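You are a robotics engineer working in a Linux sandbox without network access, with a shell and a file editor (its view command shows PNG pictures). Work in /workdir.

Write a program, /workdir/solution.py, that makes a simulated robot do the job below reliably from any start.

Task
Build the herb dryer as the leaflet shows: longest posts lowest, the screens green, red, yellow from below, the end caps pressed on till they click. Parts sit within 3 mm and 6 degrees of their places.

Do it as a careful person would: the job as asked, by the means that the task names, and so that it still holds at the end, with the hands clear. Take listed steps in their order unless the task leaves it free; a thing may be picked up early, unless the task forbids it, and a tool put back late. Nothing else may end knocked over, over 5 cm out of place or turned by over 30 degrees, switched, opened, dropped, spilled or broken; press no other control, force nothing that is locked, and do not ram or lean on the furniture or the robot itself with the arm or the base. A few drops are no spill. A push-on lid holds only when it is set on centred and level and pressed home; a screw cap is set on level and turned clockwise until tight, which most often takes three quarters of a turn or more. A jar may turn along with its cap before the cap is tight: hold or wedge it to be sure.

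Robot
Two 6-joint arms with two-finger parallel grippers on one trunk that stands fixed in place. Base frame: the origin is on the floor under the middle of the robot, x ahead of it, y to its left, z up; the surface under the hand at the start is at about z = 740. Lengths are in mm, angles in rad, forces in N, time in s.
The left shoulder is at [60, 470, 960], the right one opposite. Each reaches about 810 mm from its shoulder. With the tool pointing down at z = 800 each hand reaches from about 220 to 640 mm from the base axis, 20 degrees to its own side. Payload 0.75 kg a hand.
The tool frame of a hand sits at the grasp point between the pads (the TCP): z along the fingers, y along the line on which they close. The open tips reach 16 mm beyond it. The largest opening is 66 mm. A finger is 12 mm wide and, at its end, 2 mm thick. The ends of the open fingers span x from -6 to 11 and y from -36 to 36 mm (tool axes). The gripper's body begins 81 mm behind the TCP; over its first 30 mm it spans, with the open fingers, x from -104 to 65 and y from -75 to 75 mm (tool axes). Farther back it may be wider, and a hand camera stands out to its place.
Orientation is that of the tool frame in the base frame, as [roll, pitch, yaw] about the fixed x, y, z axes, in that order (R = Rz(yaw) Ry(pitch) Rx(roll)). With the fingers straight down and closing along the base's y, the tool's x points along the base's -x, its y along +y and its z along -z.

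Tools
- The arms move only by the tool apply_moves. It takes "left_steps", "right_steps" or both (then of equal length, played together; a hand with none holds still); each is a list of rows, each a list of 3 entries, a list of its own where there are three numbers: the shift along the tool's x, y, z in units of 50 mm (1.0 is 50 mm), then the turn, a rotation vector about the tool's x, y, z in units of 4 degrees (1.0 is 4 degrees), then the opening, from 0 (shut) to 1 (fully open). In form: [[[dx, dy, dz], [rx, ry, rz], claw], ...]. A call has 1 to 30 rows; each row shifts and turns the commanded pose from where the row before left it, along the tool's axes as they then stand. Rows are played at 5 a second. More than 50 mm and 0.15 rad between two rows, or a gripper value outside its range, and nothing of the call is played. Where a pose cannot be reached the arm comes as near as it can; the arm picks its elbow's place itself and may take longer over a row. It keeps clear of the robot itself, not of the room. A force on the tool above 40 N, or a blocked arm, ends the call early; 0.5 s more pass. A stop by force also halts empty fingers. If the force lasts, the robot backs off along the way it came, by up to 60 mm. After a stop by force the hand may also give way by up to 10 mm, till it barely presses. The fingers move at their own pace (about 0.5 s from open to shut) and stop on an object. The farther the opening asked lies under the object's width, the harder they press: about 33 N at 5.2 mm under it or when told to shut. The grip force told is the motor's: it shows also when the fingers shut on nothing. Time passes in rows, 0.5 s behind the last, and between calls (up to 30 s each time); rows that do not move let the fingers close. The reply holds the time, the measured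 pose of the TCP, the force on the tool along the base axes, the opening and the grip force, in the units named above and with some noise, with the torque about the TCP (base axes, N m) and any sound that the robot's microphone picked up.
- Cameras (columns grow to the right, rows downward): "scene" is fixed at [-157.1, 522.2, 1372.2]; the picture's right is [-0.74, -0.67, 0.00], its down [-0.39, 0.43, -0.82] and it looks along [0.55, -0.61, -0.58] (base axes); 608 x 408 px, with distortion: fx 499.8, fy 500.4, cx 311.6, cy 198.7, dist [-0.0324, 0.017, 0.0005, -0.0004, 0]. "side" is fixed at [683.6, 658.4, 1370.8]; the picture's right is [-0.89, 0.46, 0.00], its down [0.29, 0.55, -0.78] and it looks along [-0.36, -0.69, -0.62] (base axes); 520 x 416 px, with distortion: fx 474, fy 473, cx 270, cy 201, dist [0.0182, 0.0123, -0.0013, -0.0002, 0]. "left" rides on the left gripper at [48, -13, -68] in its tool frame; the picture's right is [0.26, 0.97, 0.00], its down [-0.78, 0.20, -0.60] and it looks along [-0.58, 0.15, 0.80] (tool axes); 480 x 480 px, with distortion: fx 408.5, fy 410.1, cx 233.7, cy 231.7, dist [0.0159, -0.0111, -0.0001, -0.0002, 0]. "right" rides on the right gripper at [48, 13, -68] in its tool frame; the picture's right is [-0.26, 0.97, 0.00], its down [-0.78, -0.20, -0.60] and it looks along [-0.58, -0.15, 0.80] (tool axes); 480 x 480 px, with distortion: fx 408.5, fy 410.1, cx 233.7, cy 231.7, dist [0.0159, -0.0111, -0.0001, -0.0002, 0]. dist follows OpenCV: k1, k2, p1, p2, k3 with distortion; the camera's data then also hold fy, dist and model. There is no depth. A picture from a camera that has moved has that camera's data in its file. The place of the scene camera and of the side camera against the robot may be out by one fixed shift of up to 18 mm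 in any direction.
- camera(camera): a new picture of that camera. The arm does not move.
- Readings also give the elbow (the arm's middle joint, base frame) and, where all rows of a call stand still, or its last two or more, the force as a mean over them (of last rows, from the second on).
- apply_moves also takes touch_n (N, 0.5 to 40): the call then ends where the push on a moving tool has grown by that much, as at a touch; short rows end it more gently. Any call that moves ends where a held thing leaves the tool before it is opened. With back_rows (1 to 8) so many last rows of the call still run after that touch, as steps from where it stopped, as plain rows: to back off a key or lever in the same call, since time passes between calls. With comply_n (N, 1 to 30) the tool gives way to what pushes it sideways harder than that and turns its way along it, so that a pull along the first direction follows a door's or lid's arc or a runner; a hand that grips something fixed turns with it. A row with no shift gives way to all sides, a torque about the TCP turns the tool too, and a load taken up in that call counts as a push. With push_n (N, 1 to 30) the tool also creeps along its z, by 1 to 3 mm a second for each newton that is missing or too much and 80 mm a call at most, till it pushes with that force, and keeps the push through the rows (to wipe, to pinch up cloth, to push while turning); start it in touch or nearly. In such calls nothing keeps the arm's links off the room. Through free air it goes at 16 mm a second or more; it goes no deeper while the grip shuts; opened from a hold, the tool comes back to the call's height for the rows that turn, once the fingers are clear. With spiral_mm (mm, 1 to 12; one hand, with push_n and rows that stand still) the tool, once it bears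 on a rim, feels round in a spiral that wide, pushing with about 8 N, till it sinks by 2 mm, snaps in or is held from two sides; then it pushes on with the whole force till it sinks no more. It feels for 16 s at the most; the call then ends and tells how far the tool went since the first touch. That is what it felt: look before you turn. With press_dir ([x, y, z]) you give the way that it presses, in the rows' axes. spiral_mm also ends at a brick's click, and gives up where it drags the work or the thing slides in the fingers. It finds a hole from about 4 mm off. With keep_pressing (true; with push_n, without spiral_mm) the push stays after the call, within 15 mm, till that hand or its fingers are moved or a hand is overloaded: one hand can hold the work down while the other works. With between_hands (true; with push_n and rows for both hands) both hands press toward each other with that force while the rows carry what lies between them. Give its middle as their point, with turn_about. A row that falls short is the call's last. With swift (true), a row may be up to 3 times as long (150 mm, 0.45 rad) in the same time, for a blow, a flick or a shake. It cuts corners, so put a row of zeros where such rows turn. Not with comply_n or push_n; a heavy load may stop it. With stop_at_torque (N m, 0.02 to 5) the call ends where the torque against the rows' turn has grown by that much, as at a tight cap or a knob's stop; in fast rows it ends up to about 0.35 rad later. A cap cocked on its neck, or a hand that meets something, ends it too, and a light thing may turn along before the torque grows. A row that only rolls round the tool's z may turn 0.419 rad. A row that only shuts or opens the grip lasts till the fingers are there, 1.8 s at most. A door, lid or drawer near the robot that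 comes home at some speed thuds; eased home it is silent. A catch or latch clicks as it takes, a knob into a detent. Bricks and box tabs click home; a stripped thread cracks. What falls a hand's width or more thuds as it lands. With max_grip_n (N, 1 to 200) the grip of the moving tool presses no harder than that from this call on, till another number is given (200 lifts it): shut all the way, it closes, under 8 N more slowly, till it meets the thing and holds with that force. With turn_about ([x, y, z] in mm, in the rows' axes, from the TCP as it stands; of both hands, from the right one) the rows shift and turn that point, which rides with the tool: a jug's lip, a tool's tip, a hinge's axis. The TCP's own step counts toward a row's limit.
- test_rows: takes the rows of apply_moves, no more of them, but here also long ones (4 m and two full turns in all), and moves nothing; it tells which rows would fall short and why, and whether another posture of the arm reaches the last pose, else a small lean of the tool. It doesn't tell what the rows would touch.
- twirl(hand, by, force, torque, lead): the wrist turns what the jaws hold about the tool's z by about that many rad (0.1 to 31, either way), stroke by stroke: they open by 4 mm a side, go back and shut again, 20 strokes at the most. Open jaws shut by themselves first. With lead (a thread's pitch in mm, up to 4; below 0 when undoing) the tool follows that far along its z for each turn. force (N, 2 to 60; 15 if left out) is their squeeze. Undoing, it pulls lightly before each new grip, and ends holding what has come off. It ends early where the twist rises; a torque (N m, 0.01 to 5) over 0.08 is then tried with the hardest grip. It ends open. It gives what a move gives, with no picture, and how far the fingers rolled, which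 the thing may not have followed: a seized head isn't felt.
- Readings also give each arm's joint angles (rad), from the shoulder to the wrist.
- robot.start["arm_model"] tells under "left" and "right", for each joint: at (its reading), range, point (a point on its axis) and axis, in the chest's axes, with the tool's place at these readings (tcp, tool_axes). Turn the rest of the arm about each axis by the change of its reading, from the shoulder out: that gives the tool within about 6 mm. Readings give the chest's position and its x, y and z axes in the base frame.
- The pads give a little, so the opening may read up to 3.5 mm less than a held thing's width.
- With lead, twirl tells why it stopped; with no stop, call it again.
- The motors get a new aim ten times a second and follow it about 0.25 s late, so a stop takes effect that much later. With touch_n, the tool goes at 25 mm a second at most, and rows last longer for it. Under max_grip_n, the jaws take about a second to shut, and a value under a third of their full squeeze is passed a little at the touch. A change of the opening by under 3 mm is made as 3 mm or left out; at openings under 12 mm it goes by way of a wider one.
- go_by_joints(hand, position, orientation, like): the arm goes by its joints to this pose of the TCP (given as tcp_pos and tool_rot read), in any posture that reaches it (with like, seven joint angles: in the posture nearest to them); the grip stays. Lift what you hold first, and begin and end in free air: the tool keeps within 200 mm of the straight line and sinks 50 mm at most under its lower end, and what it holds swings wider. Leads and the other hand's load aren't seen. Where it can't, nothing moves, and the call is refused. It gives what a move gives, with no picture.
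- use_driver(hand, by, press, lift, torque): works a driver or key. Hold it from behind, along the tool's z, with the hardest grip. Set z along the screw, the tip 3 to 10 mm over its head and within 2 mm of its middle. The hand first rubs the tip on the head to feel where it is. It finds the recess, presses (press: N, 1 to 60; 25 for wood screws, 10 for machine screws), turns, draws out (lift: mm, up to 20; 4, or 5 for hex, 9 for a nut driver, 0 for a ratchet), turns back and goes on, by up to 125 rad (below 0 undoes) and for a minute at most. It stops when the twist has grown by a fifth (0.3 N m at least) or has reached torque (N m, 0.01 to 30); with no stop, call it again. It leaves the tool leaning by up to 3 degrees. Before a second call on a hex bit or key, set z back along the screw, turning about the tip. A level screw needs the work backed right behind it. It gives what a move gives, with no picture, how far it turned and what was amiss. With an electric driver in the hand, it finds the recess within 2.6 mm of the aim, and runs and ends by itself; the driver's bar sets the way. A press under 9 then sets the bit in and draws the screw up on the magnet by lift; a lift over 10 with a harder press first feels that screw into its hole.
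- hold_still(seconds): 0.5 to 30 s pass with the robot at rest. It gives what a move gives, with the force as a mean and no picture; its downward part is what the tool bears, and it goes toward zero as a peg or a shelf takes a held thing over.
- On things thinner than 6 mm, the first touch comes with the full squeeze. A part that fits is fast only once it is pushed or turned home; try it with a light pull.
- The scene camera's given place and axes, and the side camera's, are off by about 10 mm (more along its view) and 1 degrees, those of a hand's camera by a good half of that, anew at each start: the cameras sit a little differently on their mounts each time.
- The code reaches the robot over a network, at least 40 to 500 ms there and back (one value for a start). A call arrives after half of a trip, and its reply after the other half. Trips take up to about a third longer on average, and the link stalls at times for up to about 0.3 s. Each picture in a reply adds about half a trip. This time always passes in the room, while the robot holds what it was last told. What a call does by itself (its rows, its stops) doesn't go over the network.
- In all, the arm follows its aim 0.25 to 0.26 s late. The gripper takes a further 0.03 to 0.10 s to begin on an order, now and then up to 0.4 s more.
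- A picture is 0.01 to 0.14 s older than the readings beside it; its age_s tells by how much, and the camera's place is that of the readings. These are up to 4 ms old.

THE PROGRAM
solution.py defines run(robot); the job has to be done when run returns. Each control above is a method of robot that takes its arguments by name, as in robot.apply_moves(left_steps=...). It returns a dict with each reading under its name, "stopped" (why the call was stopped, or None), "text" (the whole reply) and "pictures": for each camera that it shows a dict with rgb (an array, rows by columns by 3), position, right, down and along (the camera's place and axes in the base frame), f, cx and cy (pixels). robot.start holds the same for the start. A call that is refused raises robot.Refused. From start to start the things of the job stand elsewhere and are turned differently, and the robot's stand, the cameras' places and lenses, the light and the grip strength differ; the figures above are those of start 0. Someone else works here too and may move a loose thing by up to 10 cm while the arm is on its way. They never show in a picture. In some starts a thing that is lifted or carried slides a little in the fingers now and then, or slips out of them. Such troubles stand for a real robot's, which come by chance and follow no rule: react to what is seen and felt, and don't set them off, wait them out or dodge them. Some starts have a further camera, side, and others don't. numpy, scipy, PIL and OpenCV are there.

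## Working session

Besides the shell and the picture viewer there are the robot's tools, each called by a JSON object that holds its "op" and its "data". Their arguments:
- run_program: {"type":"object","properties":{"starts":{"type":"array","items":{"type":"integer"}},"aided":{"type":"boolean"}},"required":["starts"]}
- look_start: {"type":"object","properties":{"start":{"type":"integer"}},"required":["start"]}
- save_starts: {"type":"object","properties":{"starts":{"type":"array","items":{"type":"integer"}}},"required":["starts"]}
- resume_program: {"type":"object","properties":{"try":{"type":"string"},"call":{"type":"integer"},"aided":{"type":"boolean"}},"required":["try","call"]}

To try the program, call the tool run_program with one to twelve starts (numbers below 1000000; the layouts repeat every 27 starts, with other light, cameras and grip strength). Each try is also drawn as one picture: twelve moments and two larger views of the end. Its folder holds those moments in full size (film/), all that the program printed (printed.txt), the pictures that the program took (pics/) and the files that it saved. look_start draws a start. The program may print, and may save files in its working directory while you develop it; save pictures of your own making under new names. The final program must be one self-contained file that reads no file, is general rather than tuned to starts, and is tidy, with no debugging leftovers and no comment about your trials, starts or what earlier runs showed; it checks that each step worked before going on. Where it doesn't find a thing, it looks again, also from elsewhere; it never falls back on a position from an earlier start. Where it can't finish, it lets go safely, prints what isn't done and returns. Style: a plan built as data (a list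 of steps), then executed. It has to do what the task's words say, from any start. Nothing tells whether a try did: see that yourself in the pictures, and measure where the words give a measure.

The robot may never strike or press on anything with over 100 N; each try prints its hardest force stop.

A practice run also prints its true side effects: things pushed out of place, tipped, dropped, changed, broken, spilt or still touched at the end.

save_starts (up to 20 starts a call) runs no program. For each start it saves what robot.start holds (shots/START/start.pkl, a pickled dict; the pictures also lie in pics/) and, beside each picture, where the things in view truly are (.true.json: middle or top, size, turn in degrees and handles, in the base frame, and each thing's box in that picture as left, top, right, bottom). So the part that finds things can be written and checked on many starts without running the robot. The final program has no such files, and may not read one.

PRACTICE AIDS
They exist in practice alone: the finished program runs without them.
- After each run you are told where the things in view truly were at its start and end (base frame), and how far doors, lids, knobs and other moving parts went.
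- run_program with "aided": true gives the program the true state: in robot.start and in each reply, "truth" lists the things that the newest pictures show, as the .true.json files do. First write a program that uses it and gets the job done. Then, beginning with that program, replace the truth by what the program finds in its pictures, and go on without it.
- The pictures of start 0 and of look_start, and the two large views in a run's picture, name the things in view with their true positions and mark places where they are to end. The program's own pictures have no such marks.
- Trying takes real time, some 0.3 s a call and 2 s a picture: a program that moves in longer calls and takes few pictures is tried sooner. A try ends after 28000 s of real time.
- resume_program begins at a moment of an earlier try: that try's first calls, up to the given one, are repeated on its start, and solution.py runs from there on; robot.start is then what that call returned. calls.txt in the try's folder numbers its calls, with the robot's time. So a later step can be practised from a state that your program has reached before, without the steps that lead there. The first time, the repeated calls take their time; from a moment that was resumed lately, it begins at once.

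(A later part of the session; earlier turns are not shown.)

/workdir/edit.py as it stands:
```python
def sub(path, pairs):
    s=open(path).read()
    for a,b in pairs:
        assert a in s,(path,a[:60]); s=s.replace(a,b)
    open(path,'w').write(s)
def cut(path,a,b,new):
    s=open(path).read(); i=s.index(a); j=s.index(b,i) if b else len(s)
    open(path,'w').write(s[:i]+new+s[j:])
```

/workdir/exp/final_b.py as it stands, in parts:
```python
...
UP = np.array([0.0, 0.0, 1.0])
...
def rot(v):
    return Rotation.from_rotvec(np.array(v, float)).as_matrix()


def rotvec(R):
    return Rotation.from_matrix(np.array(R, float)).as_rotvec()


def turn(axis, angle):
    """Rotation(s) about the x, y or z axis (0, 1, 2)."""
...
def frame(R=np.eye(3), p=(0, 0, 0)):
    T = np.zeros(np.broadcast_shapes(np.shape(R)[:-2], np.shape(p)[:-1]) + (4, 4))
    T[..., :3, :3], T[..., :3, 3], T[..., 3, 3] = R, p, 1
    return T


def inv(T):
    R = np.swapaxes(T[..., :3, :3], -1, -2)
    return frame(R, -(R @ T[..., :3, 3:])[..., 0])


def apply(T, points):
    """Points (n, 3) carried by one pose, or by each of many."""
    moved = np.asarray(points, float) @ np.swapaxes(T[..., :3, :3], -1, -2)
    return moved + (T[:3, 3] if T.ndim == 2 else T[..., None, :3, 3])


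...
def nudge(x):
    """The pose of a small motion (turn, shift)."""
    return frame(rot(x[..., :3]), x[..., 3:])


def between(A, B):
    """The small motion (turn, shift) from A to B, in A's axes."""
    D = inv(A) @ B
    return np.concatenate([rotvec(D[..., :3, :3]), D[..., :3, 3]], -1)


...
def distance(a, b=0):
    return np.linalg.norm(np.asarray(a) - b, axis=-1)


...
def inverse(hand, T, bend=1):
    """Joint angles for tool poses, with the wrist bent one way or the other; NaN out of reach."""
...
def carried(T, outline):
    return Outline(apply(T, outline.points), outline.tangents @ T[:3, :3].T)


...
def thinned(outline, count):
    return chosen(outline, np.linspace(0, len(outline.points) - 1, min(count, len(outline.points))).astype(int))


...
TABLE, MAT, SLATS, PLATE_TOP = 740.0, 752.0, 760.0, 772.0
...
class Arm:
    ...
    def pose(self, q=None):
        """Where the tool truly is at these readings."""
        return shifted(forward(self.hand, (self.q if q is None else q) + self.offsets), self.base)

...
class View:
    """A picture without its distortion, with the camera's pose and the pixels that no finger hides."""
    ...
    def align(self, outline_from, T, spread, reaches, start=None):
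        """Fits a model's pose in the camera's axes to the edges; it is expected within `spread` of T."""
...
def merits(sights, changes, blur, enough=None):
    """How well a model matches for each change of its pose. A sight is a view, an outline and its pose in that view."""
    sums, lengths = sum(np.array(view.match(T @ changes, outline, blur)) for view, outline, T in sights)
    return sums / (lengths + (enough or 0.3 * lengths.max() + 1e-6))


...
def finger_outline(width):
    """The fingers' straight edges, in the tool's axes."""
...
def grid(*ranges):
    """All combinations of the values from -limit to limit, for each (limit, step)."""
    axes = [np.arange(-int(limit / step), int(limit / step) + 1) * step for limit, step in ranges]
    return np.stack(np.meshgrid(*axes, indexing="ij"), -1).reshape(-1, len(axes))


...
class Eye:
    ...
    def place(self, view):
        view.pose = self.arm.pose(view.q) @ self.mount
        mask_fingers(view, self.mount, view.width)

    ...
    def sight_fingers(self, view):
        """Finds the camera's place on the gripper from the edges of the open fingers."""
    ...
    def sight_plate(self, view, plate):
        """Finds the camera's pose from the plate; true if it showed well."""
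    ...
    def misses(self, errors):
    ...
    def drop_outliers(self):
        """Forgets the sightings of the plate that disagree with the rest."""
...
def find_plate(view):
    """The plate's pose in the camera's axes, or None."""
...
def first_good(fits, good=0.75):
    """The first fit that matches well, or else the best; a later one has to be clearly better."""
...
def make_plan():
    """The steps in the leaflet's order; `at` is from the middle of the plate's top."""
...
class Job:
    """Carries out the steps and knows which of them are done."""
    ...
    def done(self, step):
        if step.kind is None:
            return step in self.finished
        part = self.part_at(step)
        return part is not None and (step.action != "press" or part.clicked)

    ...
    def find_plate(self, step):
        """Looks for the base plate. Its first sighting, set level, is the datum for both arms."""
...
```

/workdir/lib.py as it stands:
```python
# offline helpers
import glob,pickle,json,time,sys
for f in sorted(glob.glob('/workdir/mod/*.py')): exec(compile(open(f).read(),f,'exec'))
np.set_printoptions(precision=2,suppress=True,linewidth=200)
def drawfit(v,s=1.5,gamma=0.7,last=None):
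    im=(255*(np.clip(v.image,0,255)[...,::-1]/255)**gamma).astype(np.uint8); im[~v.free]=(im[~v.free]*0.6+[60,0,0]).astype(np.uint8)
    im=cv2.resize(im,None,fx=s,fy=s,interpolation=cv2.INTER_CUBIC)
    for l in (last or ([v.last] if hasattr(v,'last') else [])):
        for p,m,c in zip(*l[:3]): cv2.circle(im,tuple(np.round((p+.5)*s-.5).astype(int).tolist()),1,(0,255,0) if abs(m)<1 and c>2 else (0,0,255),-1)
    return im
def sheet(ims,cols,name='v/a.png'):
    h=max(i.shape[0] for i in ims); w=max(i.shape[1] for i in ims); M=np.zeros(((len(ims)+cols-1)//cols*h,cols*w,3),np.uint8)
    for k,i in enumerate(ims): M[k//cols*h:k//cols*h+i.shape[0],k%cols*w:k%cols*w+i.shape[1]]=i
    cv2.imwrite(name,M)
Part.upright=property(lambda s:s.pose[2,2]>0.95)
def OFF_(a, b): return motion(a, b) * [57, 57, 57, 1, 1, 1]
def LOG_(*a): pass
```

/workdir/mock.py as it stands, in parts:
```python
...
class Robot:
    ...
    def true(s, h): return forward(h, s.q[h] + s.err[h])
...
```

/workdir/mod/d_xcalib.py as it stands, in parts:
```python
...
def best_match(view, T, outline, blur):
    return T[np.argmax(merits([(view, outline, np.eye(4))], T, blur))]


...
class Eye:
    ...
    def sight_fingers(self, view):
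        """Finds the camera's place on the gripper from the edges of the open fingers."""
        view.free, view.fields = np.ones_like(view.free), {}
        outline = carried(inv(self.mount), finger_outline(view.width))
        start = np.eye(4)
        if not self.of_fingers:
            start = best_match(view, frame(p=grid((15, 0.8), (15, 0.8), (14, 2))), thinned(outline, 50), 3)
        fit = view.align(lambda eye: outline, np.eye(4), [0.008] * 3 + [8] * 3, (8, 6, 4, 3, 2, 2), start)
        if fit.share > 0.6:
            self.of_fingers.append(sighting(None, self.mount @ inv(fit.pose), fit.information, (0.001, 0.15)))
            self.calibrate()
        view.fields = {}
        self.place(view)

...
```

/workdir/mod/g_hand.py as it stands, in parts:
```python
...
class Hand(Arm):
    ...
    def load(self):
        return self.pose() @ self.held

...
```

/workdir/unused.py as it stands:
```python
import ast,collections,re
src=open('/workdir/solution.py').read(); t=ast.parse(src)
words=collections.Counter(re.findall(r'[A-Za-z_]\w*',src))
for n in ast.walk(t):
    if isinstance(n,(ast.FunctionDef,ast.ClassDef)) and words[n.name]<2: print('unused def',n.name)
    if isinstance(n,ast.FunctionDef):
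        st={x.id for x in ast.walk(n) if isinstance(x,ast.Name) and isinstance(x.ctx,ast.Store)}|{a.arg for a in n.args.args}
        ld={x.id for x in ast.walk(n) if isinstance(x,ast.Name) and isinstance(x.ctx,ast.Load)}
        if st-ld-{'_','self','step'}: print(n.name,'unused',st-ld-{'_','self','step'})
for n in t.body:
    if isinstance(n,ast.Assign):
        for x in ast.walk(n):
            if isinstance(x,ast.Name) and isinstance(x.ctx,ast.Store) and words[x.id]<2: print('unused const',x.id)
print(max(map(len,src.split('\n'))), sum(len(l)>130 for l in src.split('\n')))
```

```bash
cd /workdir; export OMP_NUM_THREADS=1; cat > t62.py <<'EOF'
# replay the calibration of a run from its saved pictures:  t62.py START PICDIR
from lib import *
import lib,os
def LOG_(*a):
    if a[0] is not None: print('   ',*a)
lib.LOG_=LOG_
def pictures(d):
    out=[]
    for p in sorted(glob.glob(d+'/*.json'),key=lambda p:int(os.path.basename(p).split('_')[0])):
        n=os.path.basename(p)[:-5]
        if n.startswith('000') or 'true' in n: continue
        j=json.load(open(p)); j['rgb']=cv2.imread(p[:-5]+'.png')[...,::-1].copy(); out.append((n,j))
    return out
def setup(start):
    class R: pass
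    R.start=pickle.load(open(f'shots/{start}/start.pkl','rb')); return Job(R(),make_plan())
def viewof(h,j,width=66.):
    v=View(j); v.q=inverse(h.hand,v.pose@inv(h.eye.told_mount),1); v.width=width; v.grey=np.ones(3); h.eye.place(v); return v
if __name__=='__main__':
    job=setup(sys.argv[1]); P=pictures(sys.argv[2])[:24]; L,Rr=job.hands
    v=viewof(L,P[0][1]); found=find_plate(v); seen=v.pose@found; level=rot(np.cross(seen[:3,2],UP)); x,y,_=v.pose[:3,3]+level@(seen-v.pose)[:3,3]
    plate=frame(turn(2,rotvec(level@seen[:3,:3])[2]),(x,y,PLATE_TOP)); print('plate',x,y)
    ims=[]; done=set()
    for n,j in P[1:]:
        h=job.hands['right' in n]; e=h.eye
        if h.hand in done: continue
        v=viewof(h,j); print(n,v.q)
        if len(e.of_fingers)<3:
            k=len(e.of_fingers); e.sight_fingers(v); print('    fingers',len(e.of_fingers)>k,'mount err',np.degrees(e.errors[9:12]),e.errors[12:]); ims.append(drawfit(v,1.0))
        ok=e.sight_plate(v,plate); print('    plate',ok,np.degrees(e.errors[:6]),e.errors[6:9],'mount',np.degrees(e.errors[9:12]),e.errors[12:])
        if ok and len(e.of_plate)>=8:
            e.drop_outliers()
            if len(e.of_plate)>=8: done.add(h.hand); print('  finger misses',e.misses(e.errors)[15:15+6*len(e.of_fingers)].reshape(-1,6))
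    sheet(ims,3)
EOF
python t62.py 123 keep/pics123; grep -h " cal " runs/02[45]*/log.txt | cut -c1-200 | head -12
```

```text
plate 450.90357287054394 -53.09351147650972
014_left [-0.98  0.68  0.78  0.    1.66 -0.05]
    fingers True mount err [-0.43  0.48  0.08] [ 0.46  4.08 -6.74]
    plate True [-0.44  0.03  0.03 -1.89  0.96  0.12] [ 1.63 -4.13  0.76] mount [-0.43  0.48  0.08] [ 0.46  4.09 -6.75]
018_left [-1.23  0.25  1.83  0.45  0.44 -1.85]
    fingers True mount err [-0.48  0.5   0.09] [ 0.44  4.02 -6.74]
    plate True [-1.67  0.46 -0.45 -2.63  0.96 -1.09] [16.36  7.15  3.13] mount [-0.38  0.36  0.07] [ 0.51  4.19 -6.74]
022_left [-0.82  0.17  1.91 -0.08  0.61  0.77]
    fingers True mount err [-0.41  0.41  0.07] [ 0.49  4.15 -6.74]
    plate True [-1.67  0.17 -0.27 -2.53  1.11 -1.08] [15.92  5.82  1.61] mount [-0.42  0.37  0.07] [ 0.49  4.15 -6.73]
026_left [-0.47  0.87  0.73 -0.46  1.45  2.  ]
    plate True [-1.94  0.15 -0.33 -2.46  1.26 -1.37] [17.98  6.92  1.63] mount [-0.42  0.31  0.05] [ 0.53  4.16 -6.74]
030_left [-1.28  0.8   0.7   0.33  1.3  -2.04]
    plate True [-2.1   0.11 -0.42 -2.43  1.33 -1.53] [18.89  8.12  0.92] mount [-0.42  0.3   0.05] [ 0.54  4.19 -6.74]
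034_left [-1.23  0.37  1.54  0.48  1.11 -0.2 ]
    plate True [-2.08  0.09 -0.37 -2.44  1.27 -1.52] [18.61  8.22  0.75] mount [-0.44  0.3   0.05] [ 0.5   4.16 -6.73]
038_left [-0.76  0.56  1.34 -0.47  1.06  0.07]
    plate True [-2.06  0.1  -0.41 -2.45  1.32 -1.49] [18.53  7.9   0.63] mount [-0.45  0.31  0.06] [ 0.44  4.15 -6.73]
042_left [-0.56  0.4   1.57 -0.42  0.9   1.64]
    plate True [-2.06  0.11 -0.4  -2.44  1.3  -1.49] [18.51  7.97  0.84] mount [-0.43  0.31  0.06] [ 0.44  4.17 -6.74]
    cal left 3 [9.11 4.63 2.35 4.28 3.43 3.7  3.87 1.26] [-2.06  0.11 -0.4  -2.44  1.3  -1.49] [18.51  7.97  0.84]
  finger misses [[-0.71  0.18  0.25  0.36 -2.24  0.23]
 [-0.73  0.42  0.28  0.4  -2.2   0.57]
 [-0.43  0.2   0.25  0.33 -2.23  0.37]]
049_right [0.88 0.78 0.52 0.02 2.03 0.06]
    fingers True mount err [-0.3   1.3  -1.18] [ -7.74   1.54 -11.36]
    plate True [-2.44 -0.06 -0.02 -1.02  0.57  2.18] [-33.35   8.74   8.89] mount [-0.3   1.29 -1.18] [ -7.73   1.54 -11.37]
053_right [ 1.2   0.02  2.13 -0.61  0.42  2.08]
    fingers True mount err [-0.33  1.37 -1.21] [ -7.85   1.5  -11.35]
    plate True [-1.96 -0.06 -0.07 -0.7   0.92  2.87] [-28.81   7.05   8.61] mount [-0.54  1.13 -1.25] [ -7.56   1.15 -11.38]
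057_right [ 0.53  0.02  2.04  0.2   0.65 -1.63]
    fingers True mount err [-0.52  1.24 -1.26] [ -7.7    1.2  -11.36]
    plate True [-2.97 -0.68  0.7  -0.4   0.05  1.83] [-32.66   7.19   6.34] mount [-0.09  1.45 -1.23] [ -7.91   1.76 -11.48]
062_right [ 1.35  0.89  0.71 -0.67  1.47  2.68]
    plate True [-3.12 -0.37  0.26 -0.55  0.37  1.83] [-35.03  11.09   6.45] mount [-0.16  1.12 -1.29] [ -7.54   1.64 -11.75]
067_right [ 0.33  0.76  0.87  0.45  1.44 -2.63]
    plate True [-3.   -0.3   0.2  -0.47  0.13  1.82] [-34.07   7.07   4.77] mount [-0.26  1.35 -1.23] [ -7.73   1.45 -11.76]
071_right [ 0.97  0.35  1.59 -0.24  1.09 -0.05]
    plate True [-3.19 -0.25  0.12 -0.54  0.17  1.64] [-36.14   8.96   5.36] mount [-0.23  1.19 -1.25] [ -7.39   1.53 -11.93]
075_right [ 0.77 -0.11  2.29  0.75  0.46  0.12]
    plate True [-2.76 -0.27 -0.14 -0.63  0.57  1.98] [-34.03   7.57   4.5 ] mount [-0.04  1.14 -1.25] [ -7.24   1.84 -12.18]
078_right [ 1.36  0.5   1.39 -0.49  1.22  1.6 ]
    plate True [-2.98 -0.06 -0.26 -0.66  0.5   1.8 ] [-36.22   9.18   5.62] mount [-0.    1.07 -1.25] [ -7.09   1.92 -12.41]
    cal right 3 [ 7.71 10.61 16.01 14.02 31.54  3.77  6.08  8.66] [-2.98 -0.06 -0.26 -0.66  0.5   1.8 ] [-36.22   9.18   5.62]
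    cal right 3 [ 6.6   9.7  19.24 12.46  3.38  5.27  9.06] [-2.98 -0.25 -0.02 -0.65  0.51  1.86] [-36.04  10.55   6.06]
    cal right 3 [ 4.82  8.69 10.57  5.35  6.37  9.42] [-2.88 -0.29  0.03 -0.62  0.56  1.95] [-35.3   11.     6.36]
082_right [ 0.64  0.45  1.14  0.01  1.52 -1.23]
    plate True [-3.07 -0.23 -0.13 -0.65  0.51  1.75] [-36.94  10.81   5.85] mount [ 0.01  0.95 -1.31] [ -7.22   1.92 -12.  ]
086_right [ 1.12 -0.02  2.15 -0.47  0.72  0.46]
    plate True [-3.11 -0.46  0.03 -0.61  0.54  1.66] [-36.74  11.16   4.55] mount [ 0.02  0.91 -1.3 ] [ -7.07   1.97 -12.11]
    cal right 3 [ 6.1   9.08 12.16  2.29  6.07  9.58 13.9   3.85] [-3.11 -0.46  0.03 -0.61  0.54  1.66] [-36.74  11.16   4.55]
    cal right 3 [ 5.66  8.06 11.15  2.99  6.66 10.1   4.16] [-3.02 -0.53  0.17 -0.57  0.57  1.76] [-35.92  11.65   4.93]
089_right [0.95 0.64 1.03 0.01 1.45 0.88]
    plate True [-3.04 -0.61  0.25 -0.57  0.58  1.69] [-35.25  12.19   4.49] mount [-0.06  0.91 -1.29] [ -6.96   1.96 -12.08]
    cal right 3 [ 4.2   6.84 11.27  4.5   7.17  9.96  5.27  7.89] [-3.04 -0.61  0.25 -0.57  0.58  1.69] [-35.25  12.19   4.49]
  finger misses [[ 0.55  4.8  -1.79 -0.26 -1.39  0.95]
 [-0.08  4.36  0.61 -0.47 -1.63  0.09]
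 [ 0.15  4.94  1.38 -0.58 -1.61 -0.19]]
  32   60.5 cal left 3 [2.1 2.2 2.5 1.9 2.8 2.1 1.8 2.4] [ 3.  -0.1 -0.2 -1.8 -0.9  2.4] [-17.2 -15.4  -0.1]
  32   60.5 cal left 3 [2.1 2.2 2.5 1.9 2.8 2.1 1.8 2.4] [ 3.  -0.1 -0.2 -1.8 -0.9  2.4] [-17.2 -15.4  -0.1]
  62  126.1 cal right 3 [3.6 3.8 6.8 2.6 4.5 7.  2.4 5.9] [ 2.8  0.2 -0.5 -0.8  0.9  0.9] [ 29.5 -17.   -0.7]
  62  126.1 cal right 3 [3.6 3.8 6.8 2.6 4.5 7.  2.4 5.9] [ 2.8  0.2 -0.5 -0.8  0.9  0.9] [ 29.5 -17.   -0.7]
  33   62.9 cal left 3 [ 3.8  4.2  3.9 12.6  5.   2.2  2.   4.7] [ 0.2  0.6 -0.5 -0.5 -3.2  0.2] [-4.9  8.1  2.7]
  33   62.9 cal left 3 [6.2 2.8 2.8 4.1 2.2 1.2 3.6] [ 0.1  0.3 -0.3 -0.5 -3.2  0.3] [-3.9  7.9  1.4]
  36   69.5 cal left 3 [ 5.9  3.2  3.4  4.1  1.7  1.5  3.6 10.1] [ 0.1  0.4 -0.3 -0.5 -3.2  0.3] [-4.   7.9  1.9]
  36   69.5 cal left 3 [ 5.9  3.2  3.4  4.1  1.7  1.5  3.6 10.1] [ 0.1  0.4 -0.3 -0.5 -3.2  0.3] [-4.   7.9  1.9]
  62  127.7 cal right 3 [1.9 1.8 7.6 1.5 3.1 9.  3.8 3.4] [-0.2  0.6 -0.9  0.5 -0.4 -3.4] [1.1 4.6 1.3]
  62  127.7 cal right 3 [1.9 1.8 7.6 1.5 3.1 9.  3.8 3.4] [-0.2  0.6 -0.9  0.5 -0.4 -3.4] [1.1 4.6 1.3]
  32   62.1 cal left 3 [7.6 4.6 3.8 8.6 5.7 3.4 2.8 2.3] [-0.8  0.1  0.4  2.8  0.2 -0.7] [-6.9  8.4  1.1]
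  32   62.1 cal left 3 [7.6 4.6 3.8 8.6 5.7 3.4 2.8 2.3] [-0.8  0.1  0.4  2.8  0.2 -0.7] [-6.9  8.4  1.1]
```

View /workdir/v/a.png

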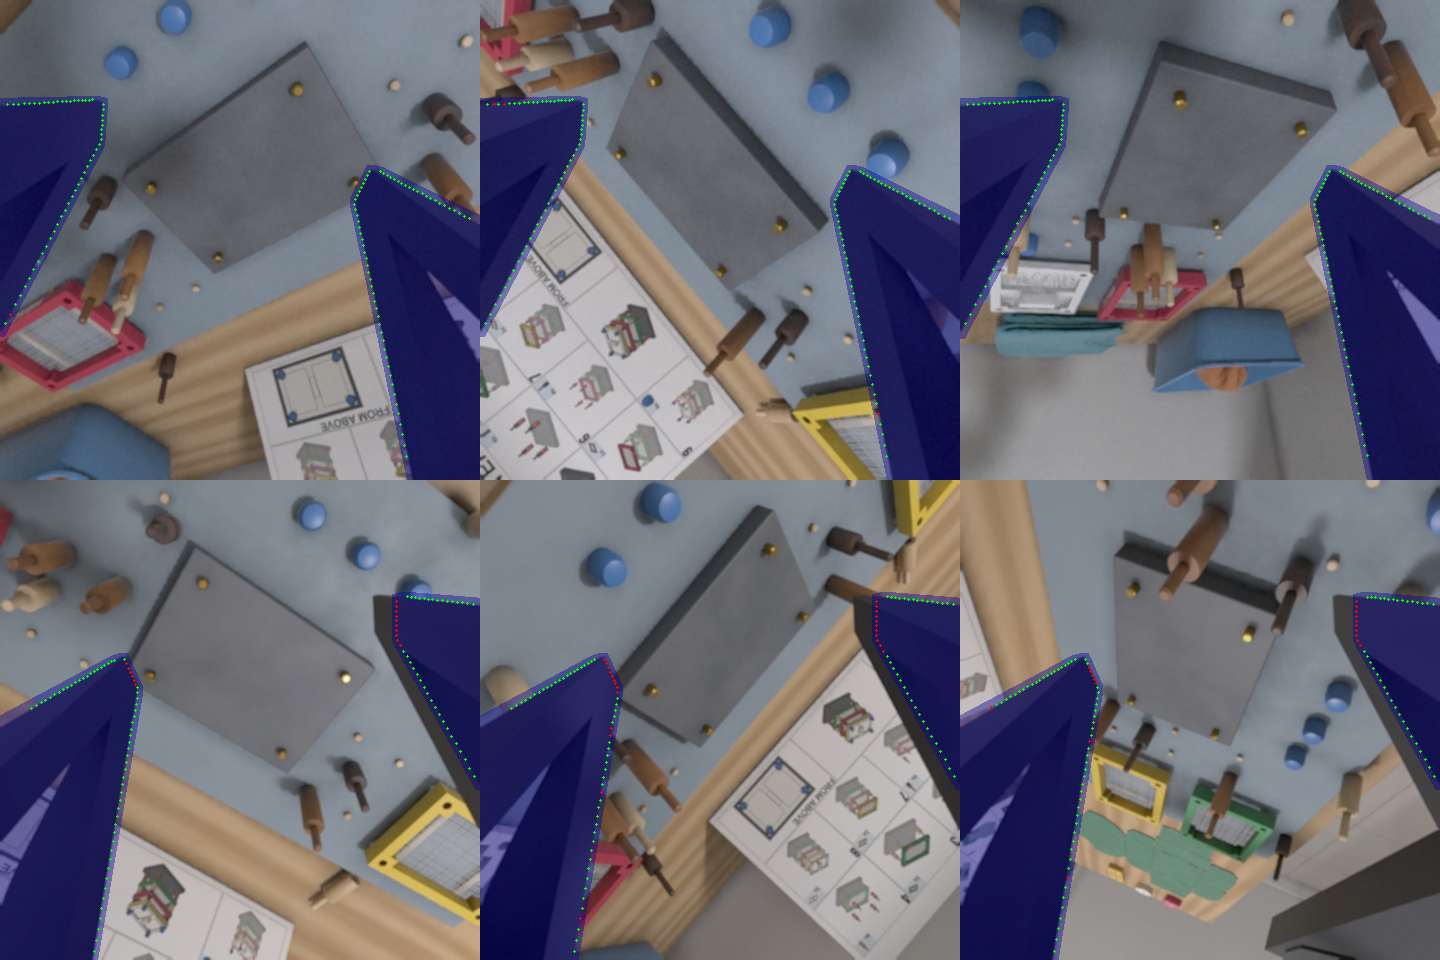

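```bash
cd /workdir; export OMP_NUM_THREADS=1; ls shots | sort -n | tr '\n' ' '; cat > t63.py <<'EOF'
from t62 import *
def LOG_(*a): pass
rows=[]
for s in sorted(map(int,os.listdir('shots'))):
    job=setup(s)
    for h in job.hands:
        e=h.eye; v=View(h.robot.start['pictures'][h.hand]); outline=carried(inv(e.mount),finger_outline(h.width))
        G=grid((15,0.8),(15,0.8),(14,2)); m=merits([(v,thinned(outline,50),np.eye(4))],frame(p=G),3); out=[]
        for k in range(4):
            b=m.argmax(); f=v.align(lambda eye:outline,np.eye(4),[0.008]*3+[8]*3,(8,6,4,3,2,2),frame(p=G[b]))
            out.append((m[b],f.share,between(np.eye(4),inv(f.pose)))); m[distance(G,G[b])<4]=-1
        best=max(out,key=lambda o:o[1])
        flag='  <<<<' if best[1]>out[0][1]+0.03 else ''
        print(s,h.hand[0],' '.join('%.2f/%.2f'%o[:2] for o in out),np.degrees(best[2][:3]),best[2][3:],flag)
EOF
timeout 570 python t63.py > v/t63.txt; wc -l v/t63.txt; grep "<<<<\|^123" v/t63.txt; head -12 v/t63.txt
```

```text
0 1 2 3 4 5 6 7 8 9 10 11 12 13 14 15 16 17 18 19 20 21 22 23 24 25 26 27 28 29 30 31 32 33 34 35 36 37 38 39 40 41 42 43 46 47 48 49 57 59 63 67 68 69 73 79 114 118 123 118 v/t63.txt
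123 l 0.61/0.99 0.47/0.84 0.43/0.61 0.40/0.99 [-0.45  0.5   0.1 ] [ 0.44  4.1  -6.78] 
123 r 0.44/0.84 0.44/0.79 0.42/0.70 0.41/0.75 [-0.44  1.32 -1.24] [ -7.78   1.35 -11.4 ] 
0 l 0.67/0.99 0.51/0.99 0.47/0.87 0.44/0.66 [-0.18  0.35 -0.14] [-5.38  0.49 -9.26] 
0 r 0.63/1.00 0.40/0.59 0.39/0.78 0.39/0.62 [ 0.38 -0.32 -0.24] [ 0.98 -7.07  3.  ] 
1 l 0.66/0.97 0.47/0.64 0.44/0.75 0.42/0.69 [-0.69 -0.33  0.84] [-2.13  1.92 -4.88] 
1 r 0.48/1.00 0.34/0.66 0.29/0.65 0.28/0.60 [-0.23 -0.3   0.77] [-1.76  5.33 14.94] 
2 l 0.68/0.98 0.50/0.98 0.47/0.74 0.45/0.74 [ 0.09  0.01 -0.03] [ 7.24 -3.75 -2.76] 
2 r 0.64/0.93 0.46/0.93 0.43/0.78 0.40/0.65 [-0.18 -0.52  0.26] [-3.17 -3.03  0.39] 
3 l 0.73/1.00 0.48/0.74 0.47/0.77 0.47/1.00 [0.37 0.16 0.03] [ 2.36 -6.14 -1.07] 
3 r 0.60/1.00 0.40/0.80 0.35/1.00 0.35/0.69 [-0.25 -0.23  0.14] [-4.15 -6.78  9.48] 
4 l 0.63/0.99 0.43/0.72 0.42/0.74 0.40/0.73 [0.3  0.34 0.42] [-4.37  5.1   3.54] 
4 r 0.67/0.99 0.50/0.99 0.46/0.99 0.43/0.84 [-0.38 -0.29 -0.29] [-2.87  3.49 -8.6 ] 
5 l 0.63/1.00 0.43/0.68 0.43/0.71 0.41/1.00 [-0.    0.08  0.45] [ 0.9  -2.47  6.06] 
5 r 0.57/1.00 0.44/0.82 0.44/1.00 0.43/0.82 [-0.19 -0.05  0.87] [-7.75  2.66 -1.35] 
```

```bash
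cd /workdir; export OMP_NUM_THREADS=1; python - <<'EOF'
import re,numpy as np
np.set_printoptions(precision=2,suppress=True,linewidth=200)
R=[]
for l in open('v/t63.txt'):
    sh=[float(x) for x in re.findall(r'/([\d.]+)',l)]; b=re.findall(r'\[(.*?)\]',l); R.append([sh[0]]+list(map(float,b[0].split()))+list(map(float,b[1].split())))
R=np.array(R); print(np.sort(R[:,0])[:14]); print('std',R[:,1:].std(0),'max',np.abs(R[:,1:]).max(0))
EOF
cat > t64.py <<'EOF'
from t62 import *
job=setup(123); h=job.hands[1]; e=h.eye; v=View(h.robot.start['pictures'][h.hand]); outline=carried(inv(e.mount),finger_outline(h.width))
G=grid((26,0.8),(26,0.8),(26,2)); t=time.time(); m=merits([(v,thinned(outline,50),np.eye(4))],frame(p=G),3); print(time.time()-t)
for k in range(6):
    b=m.argmax(); f=v.align(lambda eye:outline,np.eye(4),[0.008]*3+[8]*3,(8,6,4,3,2,2),frame(p=G[b]))
    d=between(np.eye(4),inv(f.pose)); print(G[b],'%.2f %.2f'%(m[b],f.share),np.degrees(d[:3]),d[3:]); m[distance(G,G[b])<4]=-1
EOF
python t64.py
```

```text
[0.66 0.76 0.84 0.87 0.93 0.93 0.93 0.93 0.94 0.94 0.95 0.95 0.96 0.96]
std [0.31 0.35 0.4  3.82 3.6  6.5 ] max [ 1.08  1.32  1.24  9.73  9.07 14.94]
0.1958160400390625
[ 3.2 -4.  20. ] 0.67 0.99 [-0.44 -0.08 -0.18] [ -3.07   3.33 -20.35]
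[ 2.4 -2.4 16. ] 0.48 0.99 [-0.44 -0.08 -0.18] [ -3.07   3.33 -20.35]
[ 4.8 -2.4 12. ] 0.44 0.84 [-0.44  1.32 -1.24] [ -7.78   1.35 -11.4 ]
[0. 0. 8.] 0.43 0.79 [-0.44 -1.57  1.09] [ 3.08 -1.3  -7.63]
[ 11.2   2.4 -18. ] 0.43 0.75 [-0.14 -0.13 -0.07] [-9.16 -0.9   8.09]
[ 10.4   1.6 -14. ] 0.42 0.70 [-0.16 -0.07 -0.11] [-8.95 -0.71  6.7 ]
```

```bash
cd /workdir; export OMP_NUM_THREADS=1; cat > e1.py <<'EOF'
from edit import *
sub('mod/d_xcalib.py', [
('''        start = np.eye(4)
        if not self.of_fingers:
            start = best_match(view, frame(p=grid((15, 0.8), (15, 0.8), (14, 2))), thinned(outline, 50), 3)
        fit = view.align(lambda eye: outline, np.eye(4), [0.008] * 3 + [8] * 3, (8, 6, 4, 3, 2, 2), start)
        if fit.share > 0.6:
''', '''        shifts, starts = grid((20, 0.8), (20, 0.8), (34, 2)), []
        merit = merits([(view, thinned(outline, 50), np.eye(4))], frame(p=shifts), 3)
        for _ in range(5):
            starts.append(frame(p=shifts[merit.argmax()]))
            merit[distance(shifts, starts[-1][:3, 3]) < 4] = -1
        fit = first_good((view.align(lambda eye: outline, np.eye(4), [0.008] * 3 + [8] * 3, (8, 6, 4, 3, 2, 2), start)
                          for start in starts), 0.95)
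        LOG_('fingers', fit.share, fit.seen, between(self.told_mount, self.mount @ inv(fit.pose))[3:])
        if fit.share > 0.7:
''')])
EOF
python e1.py; cat > t65.py <<'EOF'
from t62 import *
last=[]
def LOG_(*a):
    if a[0]=='fingers': last[:]=a[1:]
lib.LOG_=LOG_
rng=np.random.default_rng(0); ims=[]; bad=0; n=0; SH=[]
for s in sorted(map(int,os.listdir('shots'))):
    job=setup(s)
    for h in job.hands:
        e=h.eye; v=View(h.robot.start['pictures'][h.hand]); v.q,v.width=h.q,h.width; e.sight_fingers(v); true=e.mount; sh=last[0]; SH.append(sh)
        if sh<0.92: print(s,h.hand,last); ims.append(drawfit(v,1.0))
        for k in range(2):
            d=np.r_[rng.normal(size=3)*0.006,rng.uniform(-1,1,3)*[15,15,30]]
            e.told_mount=e.mount=true@nudge(d); e.of_fingers=[]; e.errors=np.zeros(15); e.sight_fingers(v); err=between(true,e.mount); n+=1
            tip=distance(apply(e.mount@inv(true),[0,0,16.]),[0,0,16.])
            if tip>0.7: bad+=1; print('  off',s,h.hand,d[3:],'%.2f'%last[0],err[3:],'tip %.1f'%tip)
print(bad,n,np.sort(SH)[:10]); sheet(ims or [np.zeros((9,9,3),np.uint8)],3)
EOF
timeout 570 python t65.py
```

```text
30 left [np.float64(0.8688167835542823), np.float64(92.80332713082039), array([ 0.18,  2.77, -0.03])]
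0 236 [0.87 0.93 0.93 0.93 0.93 0.94 0.94 0.95 0.95 0.96]
```

```bash
cd /workdir; export OMP_NUM_THREADS=1; grep -E "0\.(66|76) " v/t63.txt | awk '$3 ~ /\/0\.(66|76)/' | cut -c1-120; python t62.py 123 keep/pics123 | grep "cal \|fingers 0\|fingers 1"; cat > t66.py <<'EOF'
import glob,json,os,sys
run,d,t0,t1=sys.argv[1],sys.argv[2],float(sys.argv[3]),float(sys.argv[4])
calls=[l.split() for l in open(f'runs/{run}/calls.txt')]
pics=sorted(glob.glob(d+'/*.json'),key=lambda p:int(os.path.basename(p).split('_')[0]))
pics=iter([p for p in pics if not os.path.basename(p).startswith('000')]); line=''
for c in calls:
    if len(c)<4 or not c[0].isdigit(): continue
    if c[3]=='camera':
        p=next(pics); j=json.load(open(p))
        if t0<float(c[1])<t1: print(line,'|',c[0],os.path.basename(p)[:-5],j['position'],[round(x,2) for x in j['along']])
        line=''
    else: line+=' %s:%s'%(c[1],c[3][0])
EOF
grep -n "go_by" runs/029_start118/calls.txt runs/029_start114/calls.txt
```

```text
32 r 0.29/0.66 0.25/0.53 0.23/0.55 0.21/0.57 [-0.08 -0.08  0.82] [ 4.43  7.73 14.23] 
42 r 0.36/0.76 0.30/0.64 0.30/0.68 0.27/0.57 [ 0.6  -0.9   0.18] [-0.93 -1.87 13.37] 
    fingers 0.9900625142804059 104.85275204583576 [ 0.36  3.98 -6.72]
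    fingers 0.9741738855460353 104.8615305483253 [ 0.41  3.94 -6.73]
    fingers 1.0 104.83279759297133 [ 0.41  4.04 -6.75]
    cal left 3 [9.11 4.63 2.35 4.28 3.43 3.7  3.87 1.26] [-2.06  0.11 -0.4  -2.44  1.3  -1.49] [18.51  7.97  0.84]
    fingers 1.0 108.21382544086379 [ -3.08   3.36 -20.33]
    fingers 0.9478888939082157 108.2159717839845 [ -3.02   3.31 -20.33]
    fingers 0.974855847571332 108.23195385739105 [ -3.14   3.27 -20.33]
    cal right 3 [1.24 1.32 5.57 2.87 7.84 2.61 3.42 4.52] [-2.7  -0.02 -0.47 -0.54  1.05  0.6 ] [-29.31   8.8   -1.37]
runs/029_start118/calls.txt:1:1 1.1 s go_by_joints
runs/029_start118/calls.txt:4:4 5.4 s go_by_joints
runs/029_start118/calls.txt:391:391 636.6 s go_by_joints
runs/029_start118/calls.txt:492:492 813.3 s go_by_joints
runs/029_start114/calls.txt:1:1 1.1 s go_by_joints
runs/029_start114/calls.txt:4:4 5.8 s go_by_joints
```

```bash
cd /workdir; python t66.py 029_start118 keep/pics118 750 830; ls keep/film118; echo; python t66.py 029_start114 keep/pics114 1020 1600 | awk '{print}' | cut -c1-170 | head -70
```

```text
 736.9:a 738.2:a 739.0:a 740.1:a 741.2:h 742.8:a 744.2:a 747.1:a 748.5:a 749.5:a 754.7:a 756.0:h | 458 505_left [539.3, 185.5, 1061.0] [-0.31, -0.9, -0.31]
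 757.7:a 759.0:h | 461 508_left [539.7, 185.0, 1061.5] [-0.3, -0.9, -0.31]
 760.1:a 760.9:a 761.6:a 762.4:a 763.9:a 765.2:h | 468 515_left [540.2, 184.7, 1061.7] [-0.3, -0.9, -0.31]
 766.8:a 768.5:a 769.8:h | 472 519_left [540.4, 184.3, 1061.6] [-0.3, -0.9, -0.31]
 786.3:a 791.0:a 793.2:a 794.5:h | 477 525_left [527.3, 116.6, 864.1] [0.85, -0.33, -0.42]
 796.5:a 797.7:a 798.5:a 799.2:a 800.0:a 802.0:a 803.0:h 804.6:a 805.8:h | 487 535_left [524.9, 116.3, 851.7] [0.84, -0.32, -0.44]
 806.8:a 809.2:a 810.3:h 811.3:h 813.3:g 815.9:a 817.3:a 818.5:h | 496 544_left [446.0, 128.2, 858.7] [0.82, -0.41, -0.4]
00_0s.png
01_38s.png
02_88s.png
03_128s.png
04_217s.png
05_313s.png
06_499s.png
07_685s.png
08_876s.png
09_1029s.png
10_1280s.png
11_1478s.png

 1019.3:a 1020.7:a 1021.5:a 1022.6:a 1023.7:h 1025.3:a 1026.8:a 1030.0:a 1031.4:a 1032.6:a 1036.4:a 1037.7:h | 632 683_right [537.8, -204.4, 1106.7] [0.09, 0.86, -0.5]
 1039.7:a 1041.0:h | 635 686_right [537.9, -204.2, 1106.3] [0.09, 0.86, -0.5]
 1042.2:a 1042.9:a 1043.7:a 1044.5:a 1046.5:a 1047.3:a 1048.1:a 1049.3:h | 644 696_right [538.2, -203.9, 1104.6] [0.09, 0.86, -0.5]
 1051.3:a 1053.1:a 1054.4:h | 648 700_right [538.3, -203.9, 1104.4] [0.09, 0.86, -0.5]
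 1058.6:a 1063.8:a 1065.5:a 1068.0:a 1069.3:h | 654 706_right [378.1, -275.9, 812.0] [0.98, -0.11, 0.17]
 1070.9:a 1072.1:a 1072.9:a 1074.1:a 1075.1:h 1076.7:a 1079.2:a 1084.7:a 1086.1:a 1087.3:a 1092.3:a 1093.6:h | 667 719_left [588.8, 277.4, 1123.6] [-0.16, -0.9, -0.4]
 1095.5:a 1096.8:h | 670 722_left [589.1, 276.9, 1124.1] [-0.16, -0.9, -0.4]
 1098.0:a 1098.8:a 1099.6:a 1100.4:a 1101.2:a 1101.9:a 1102.7:a 1104.0:a 1105.3:h | 680 733_left [589.7, 276.3, 1124.1] [-0.16, -0.9, -0.4]
 1106.3:a 1107.1:a 1108.2:a 1108.9:a 1109.7:a 1111.1:a 1112.3:h | 688 741_left [590.0, 275.8, 1123.7] [-0.16, -0.9, -0.4]
 1113.8:a 1115.6:a 1116.8:h | 692 745_left [590.0, 275.5, 1123.1] [-0.16, -0.9, -0.4]
 1126.5:a 1130.5:a 1134.5:a 1136.5:a 1137.9:a 1139.2:h | 699 752_left [374.4, -42.2, 836.4] [0.62, -0.75, -0.24]
 1140.8:a 1142.0:a 1142.7:a 1143.6:a 1144.4:a 1145.5:a 1146.6:h 1148.2:a 1149.5:h | 709 762_left [374.7, -41.1, 825.9] [0.61, -0.75, -0.26]
 1151.9:a 1154.7:a 1156.4:a 1157.8:h | 714 767_left [524.0, 111.6, 1016.9] [0.9, -0.34, -0.29]
 1158.9:a 1159.7:a 1160.5:a 1161.3:a 1162.0:a 1162.8:a 1163.6:a 1164.8:a 1166.1:h | 724 778_left [525.6, 109.7, 1021.6] [0.9, -0.36, -0.27]
 1167.1:a 1167.9:a 1168.7:a 1169.5:a 1170.3:a 1171.0:a 1172.3:h | 732 786_left [527.7, 111.6, 1023.7] [0.89, -0.36, -0.27]
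 1173.4:a 1174.3:a 1175.1:a 1175.8:a 1176.6:a 1177.4:a 1178.6:a 1179.8:h | 741 795_left [528.5, 112.8, 1004.5] [0.89, -0.36, -0.27]
 1182.2:a 1184.0:a 1185.3:h | 745 799_left [529.7, 116.1, 1049.4] [0.9, -0.35, -0.27]
 1187.6:a 1188.6:a 1189.9:h | 749 803_left [531.2, 123.6, 1046.7] [0.84, -0.5, -0.21]
 1191.3:a 1192.5:a 1193.2:a 1194.0:a 1195.4:a 1196.4:a 1197.3:a 1198.3:a 1199.3:a 1200.3:a 1201.5:a 1203.1:a 1212.9:a 1217.1:a 1218.6:a 1219.8:a 1221.1:h | 767 821_right 
 1222.7:a 1223.8:a 1224.6:a 1225.4:a 1226.6:a 1227.7:h 1229.2:a 1230.5:h | 776 831_right [371.8, 48.0, 826.1] [0.62, 0.73, -0.3]
 1233.0:a 1235.7:a 1236.7:h 1237.8:h 1242.1:a 1244.1:a 1245.3:h | 784 839_right [343.7, 40.0, 847.3] [0.58, 0.7, -0.42]
 1246.9:a 1248.3:a 1249.1:a 1249.9:a 1251.1:a 1253.0:a 1254.3:a 1258.5:a 1260.5:a 1264.1:a 1265.4:h | 796 851_left [276.0, 19.6, 1044.2] [0.61, -0.03, -0.79]
 1267.7:a 1269.0:h | 799 854_left [354.4, 123.7, 1076.4] [0.36, 0.25, -0.9]
 1271.3:a 1272.6:h | 802 857_left [357.1, 255.2, 1066.3] [0.35, 0.37, -0.86]
 1276.5:a 1277.7:h | 805 860_left [526.2, 309.7, 1021.1] [0.55, -0.47, -0.69]
 1280.5:a 1281.7:h | 808 863_left [343.9, 394.0, 1074.2] [0.42, -0.14, -0.9]
 1284.7:a 1286.0:h | 811 866_left [526.9, 453.4, 1073.5] [0.19, -0.4, -0.9]
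 1289.1:a 1290.2:a 1293.8:a 1295.1:h | 816 872_right [600.5, -350.3, 1043.6] [0.23, 0.66, -0.71]
 1298.2:a 1299.5:h | 819 875_right [467.0, -368.6, 1097.1] [0.37, 0.15, -0.92]
 1302.0:a 1303.2:h | 822 878_right [392.0, -341.4, 1066.6] [0.58, 0.01, -0.81]
 1305.4:a 1306.6:h | 825 881_right [337.9, -331.2, 1098.0] [0.4, -0.01, -0.92]
 1309.9:a 1311.2:h | 828 884_right [445.0, -301.7, 1085.0] [0.04, 0.5, -0.87]
 1315.0:a 1316.2:h | 831 887_right [331.3, -99.8, 1086.8] [0.44, -0.23, -0.87]
 1319.4:a 1320.3:a 1323.7:a 1325.0:h | 836 892_left [382.8, 76.4, 1178.8] [0.71, -0.17, -0.69]
 1329.5:a 1330.8:h | 839 895_left [501.8, 217.2, 1151.3] [0.17, -0.81, -0.57]
 1334.7:a 1335.7:a 1339.3:a 1340.5:h | 844 900_right [421.9, -162.3, 1169.6] [0.47, 0.64, -0.61]
 1353.3:a 1354.2:a 1355.4:a 1356.6:h | 849 905_right [339.1, 26.3, 835.8] [0.6, 0.74, -0.29]
 1358.2:a 1359.6:a 1360.3:a 1361.9:a 1363.0:h 1364.6:a 1365.9:h | 857 914_right [340.3, 28.8, 820.5] [0.59, 0.76, -0.29]
 1368.1:a 1370.9:a 1372.5:a 1373.7:h | 862 919_right [530.6, -93.8, 1019.4] [0.86, 0.36, -0.35]
 1374.8:a 1375.5:a 1376.5:a 1377.3:a 1378.0:a 1378.8:a 1380.0:a 1381.3:h | 871 928_right [533.8, -97.1, 1025.2] [0.87, 0.38, -0.33]
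 1382.3:a 1383.1:a 1383.9:a 1384.6:a 1385.6:a 1386.4:a 1387.2:a 1388.4:h | 880 937_right [532.4, -95.4, 1013.7] [0.87, 0.37, -0.34]
 1389.8:a 1391.1:h | 883 940_right [532.0, -92.8, 1025.8] [0.87, 0.37, -0.33]
 1392.2:a 1393.0:a 1393.8:a 1394.5:a 1395.3:a 1396.1:a 1396.9:a 1397.8:a 1399.1:h | 893 950_right [531.0, -97.6, 1006.6] [0.87, 0.38, -0.32]
 1400.5:a 1402.3:a 1403.6:h | 897 954_right [533.7, -99.9, 1051.5] [0.87, 0.38, -0.32]
 1406.0:a 1406.9:a 1408.2:h | 901 958_right [533.6, -108.1, 1036.2] [0.84, 0.53, -0.15]
 1409.5:a 1410.9:a 1411.7:a 1413.4:a 1414.3:a 1415.3:a 1416.3:a 1417.3:a 1418.5:a 1419.5:a 1420.4:a 1421.6:a 1423.2:a 1430.0:a 1433.8:a 1435.3:a 1436.5:a 1437.7:h | 920 9
 1439.3:a 1440.5:a 1441.7:a 1442.8:h 1444.4:a 1445.6:h | 927 985_left [365.5, 5.6, 855.5] [0.54, -0.63, -0.56]
 1447.5:a 1449.8:a 1450.8:a 1452.4:a 1453.7:h | 933 991_left [449.2, 115.4, 1049.4] [0.73, -0.4, -0.55]
 1454.7:a 1455.5:a 1456.3:a 1457.1:a 1457.9:a 1459.1:h | 940 998_left [450.5, 115.8, 1028.0] [0.74, -0.42, -0.52]
 1461.7:a 1463.4:a 1464.7:h | 944 1002_left [447.8, 117.4, 1071.9] [0.74, -0.42, -0.53]
 1466.5:a 1467.5:a 1468.8:h | 948 1006_left [450.0, 115.5, 1071.7] [0.75, -0.43, -0.5]
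 1470.1:a 1471.3:a 1472.1:a 1472.9:a 1473.6:a 1475.0:a 1476.0:a 1477.0:a 1477.9:a 1478.9:a 1479.9:a 1481.1:a 1482.6:a 1487.7:a 1491.6:a 1493.0:a 1494.2:a 1495.4:h | 967 1
 1497.1:a 1498.3:a 1499.1:a 1500.0:a 1500.7:a 1501.9:a 1503.0:h 1504.6:a 1505.8:h | 977 1036_right [380.1, -26.8, 841.6] [0.59, 0.68, -0.44]
 1507.5:a 1510.1:a 1511.5:a 1513.1:a 1514.3:h | 983 1042_right [449.5, -105.8, 1032.5] [0.76, 0.47, -0.45]
 1515.4:a 1516.2:a 1517.0:a 1517.8:a 1518.6:a 1519.4:a 1520.2:a 1521.0:a 1522.2:h | 993 1052_right [448.9, -106.3, 1017.9] [0.76, 0.47, -0.45]
 1523.7:a 1525.5:a 1526.7:h | 997 1056_right [450.5, -108.5, 1058.5] [0.76, 0.47, -0.45]
 1528.5:a 1529.5:a 1530.8:h | 1001 1060_right [451.3, -101.5, 1062.5] [0.76, 0.47, -0.44]
 1532.1:a 1533.3:a 1534.1:a 1535.5:a 1536.5:a 1537.4:a 1538.4:a 1539.6:a 1541.2:a 1544.6:a 1546.2:a 1549.8:a 1551.0:h | 1015 1074_left [383.8, 75.7, 1182.5] [0.71, -0.17,
 1555.5:a 1556.8:h | 1018 1077_left [503.4, 215.3, 1153.8] [0.18, -0.81, -0.56]
 1560.8:a 1562.1:a 1565.1:a 1566.4:h | 1023 1082_right [434.9, -187.8, 1156.1] [0.53, 0.6, -0.6]
```

```bash
cd /workdir && cat build.sh && ./build.sh && cp solution.py exp/final_c.py && python unused.py; awk 'length>120' solution.py | head; grep -n LOG_ solution.py | head; wc -l solution.py; diff exp/final_b.py solution.py
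```

```text
#!/bin/bash
# build.sh [experiment file]   (without: the final program, debug lines stripped)
cd /workdir
if [ -n "$1" ]; then cat $(ls mod/*.py | grep -v z_) exp/common.py "$@" > solution.py; else cat mod/*.py | grep -v "^ *LOG_(" > solution.py; fi
python -c "import ast;ast.parse(open('solution.py').read())"
grasps unused {'lying'}
outline unused {'eye'}
120 0
2124 solution.py
872,876c872,879
<         start = np.eye(4)
<         if not self.of_fingers:
<             start = best_match(view, frame(p=grid((15, 0.8), (15, 0.8), (14, 2))), thinned(outline, 50), 3)
<         fit = view.align(lambda eye: outline, np.eye(4), [0.008] * 3 + [8] * 3, (8, 6, 4, 3, 2, 2), start)
<         if fit.share > 0.6:
---
>         shifts, starts = grid((20, 0.8), (20, 0.8), (34, 2)), []
>         merit = merits([(view, thinned(outline, 50), np.eye(4))], frame(p=shifts), 3)
>         for _ in range(5):
>             starts.append(frame(p=shifts[merit.argmax()]))
>             merit[distance(shifts, starts[-1][:3, 3]) < 4] = -1
>         fit = first_good((view.align(lambda eye: outline, np.eye(4), [0.008] * 3 + [8] * 3, (8, 6, 4, 3, 2, 2), start)
>                           for start in starts), 0.95)
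>         if fit.share > 0.7:
```

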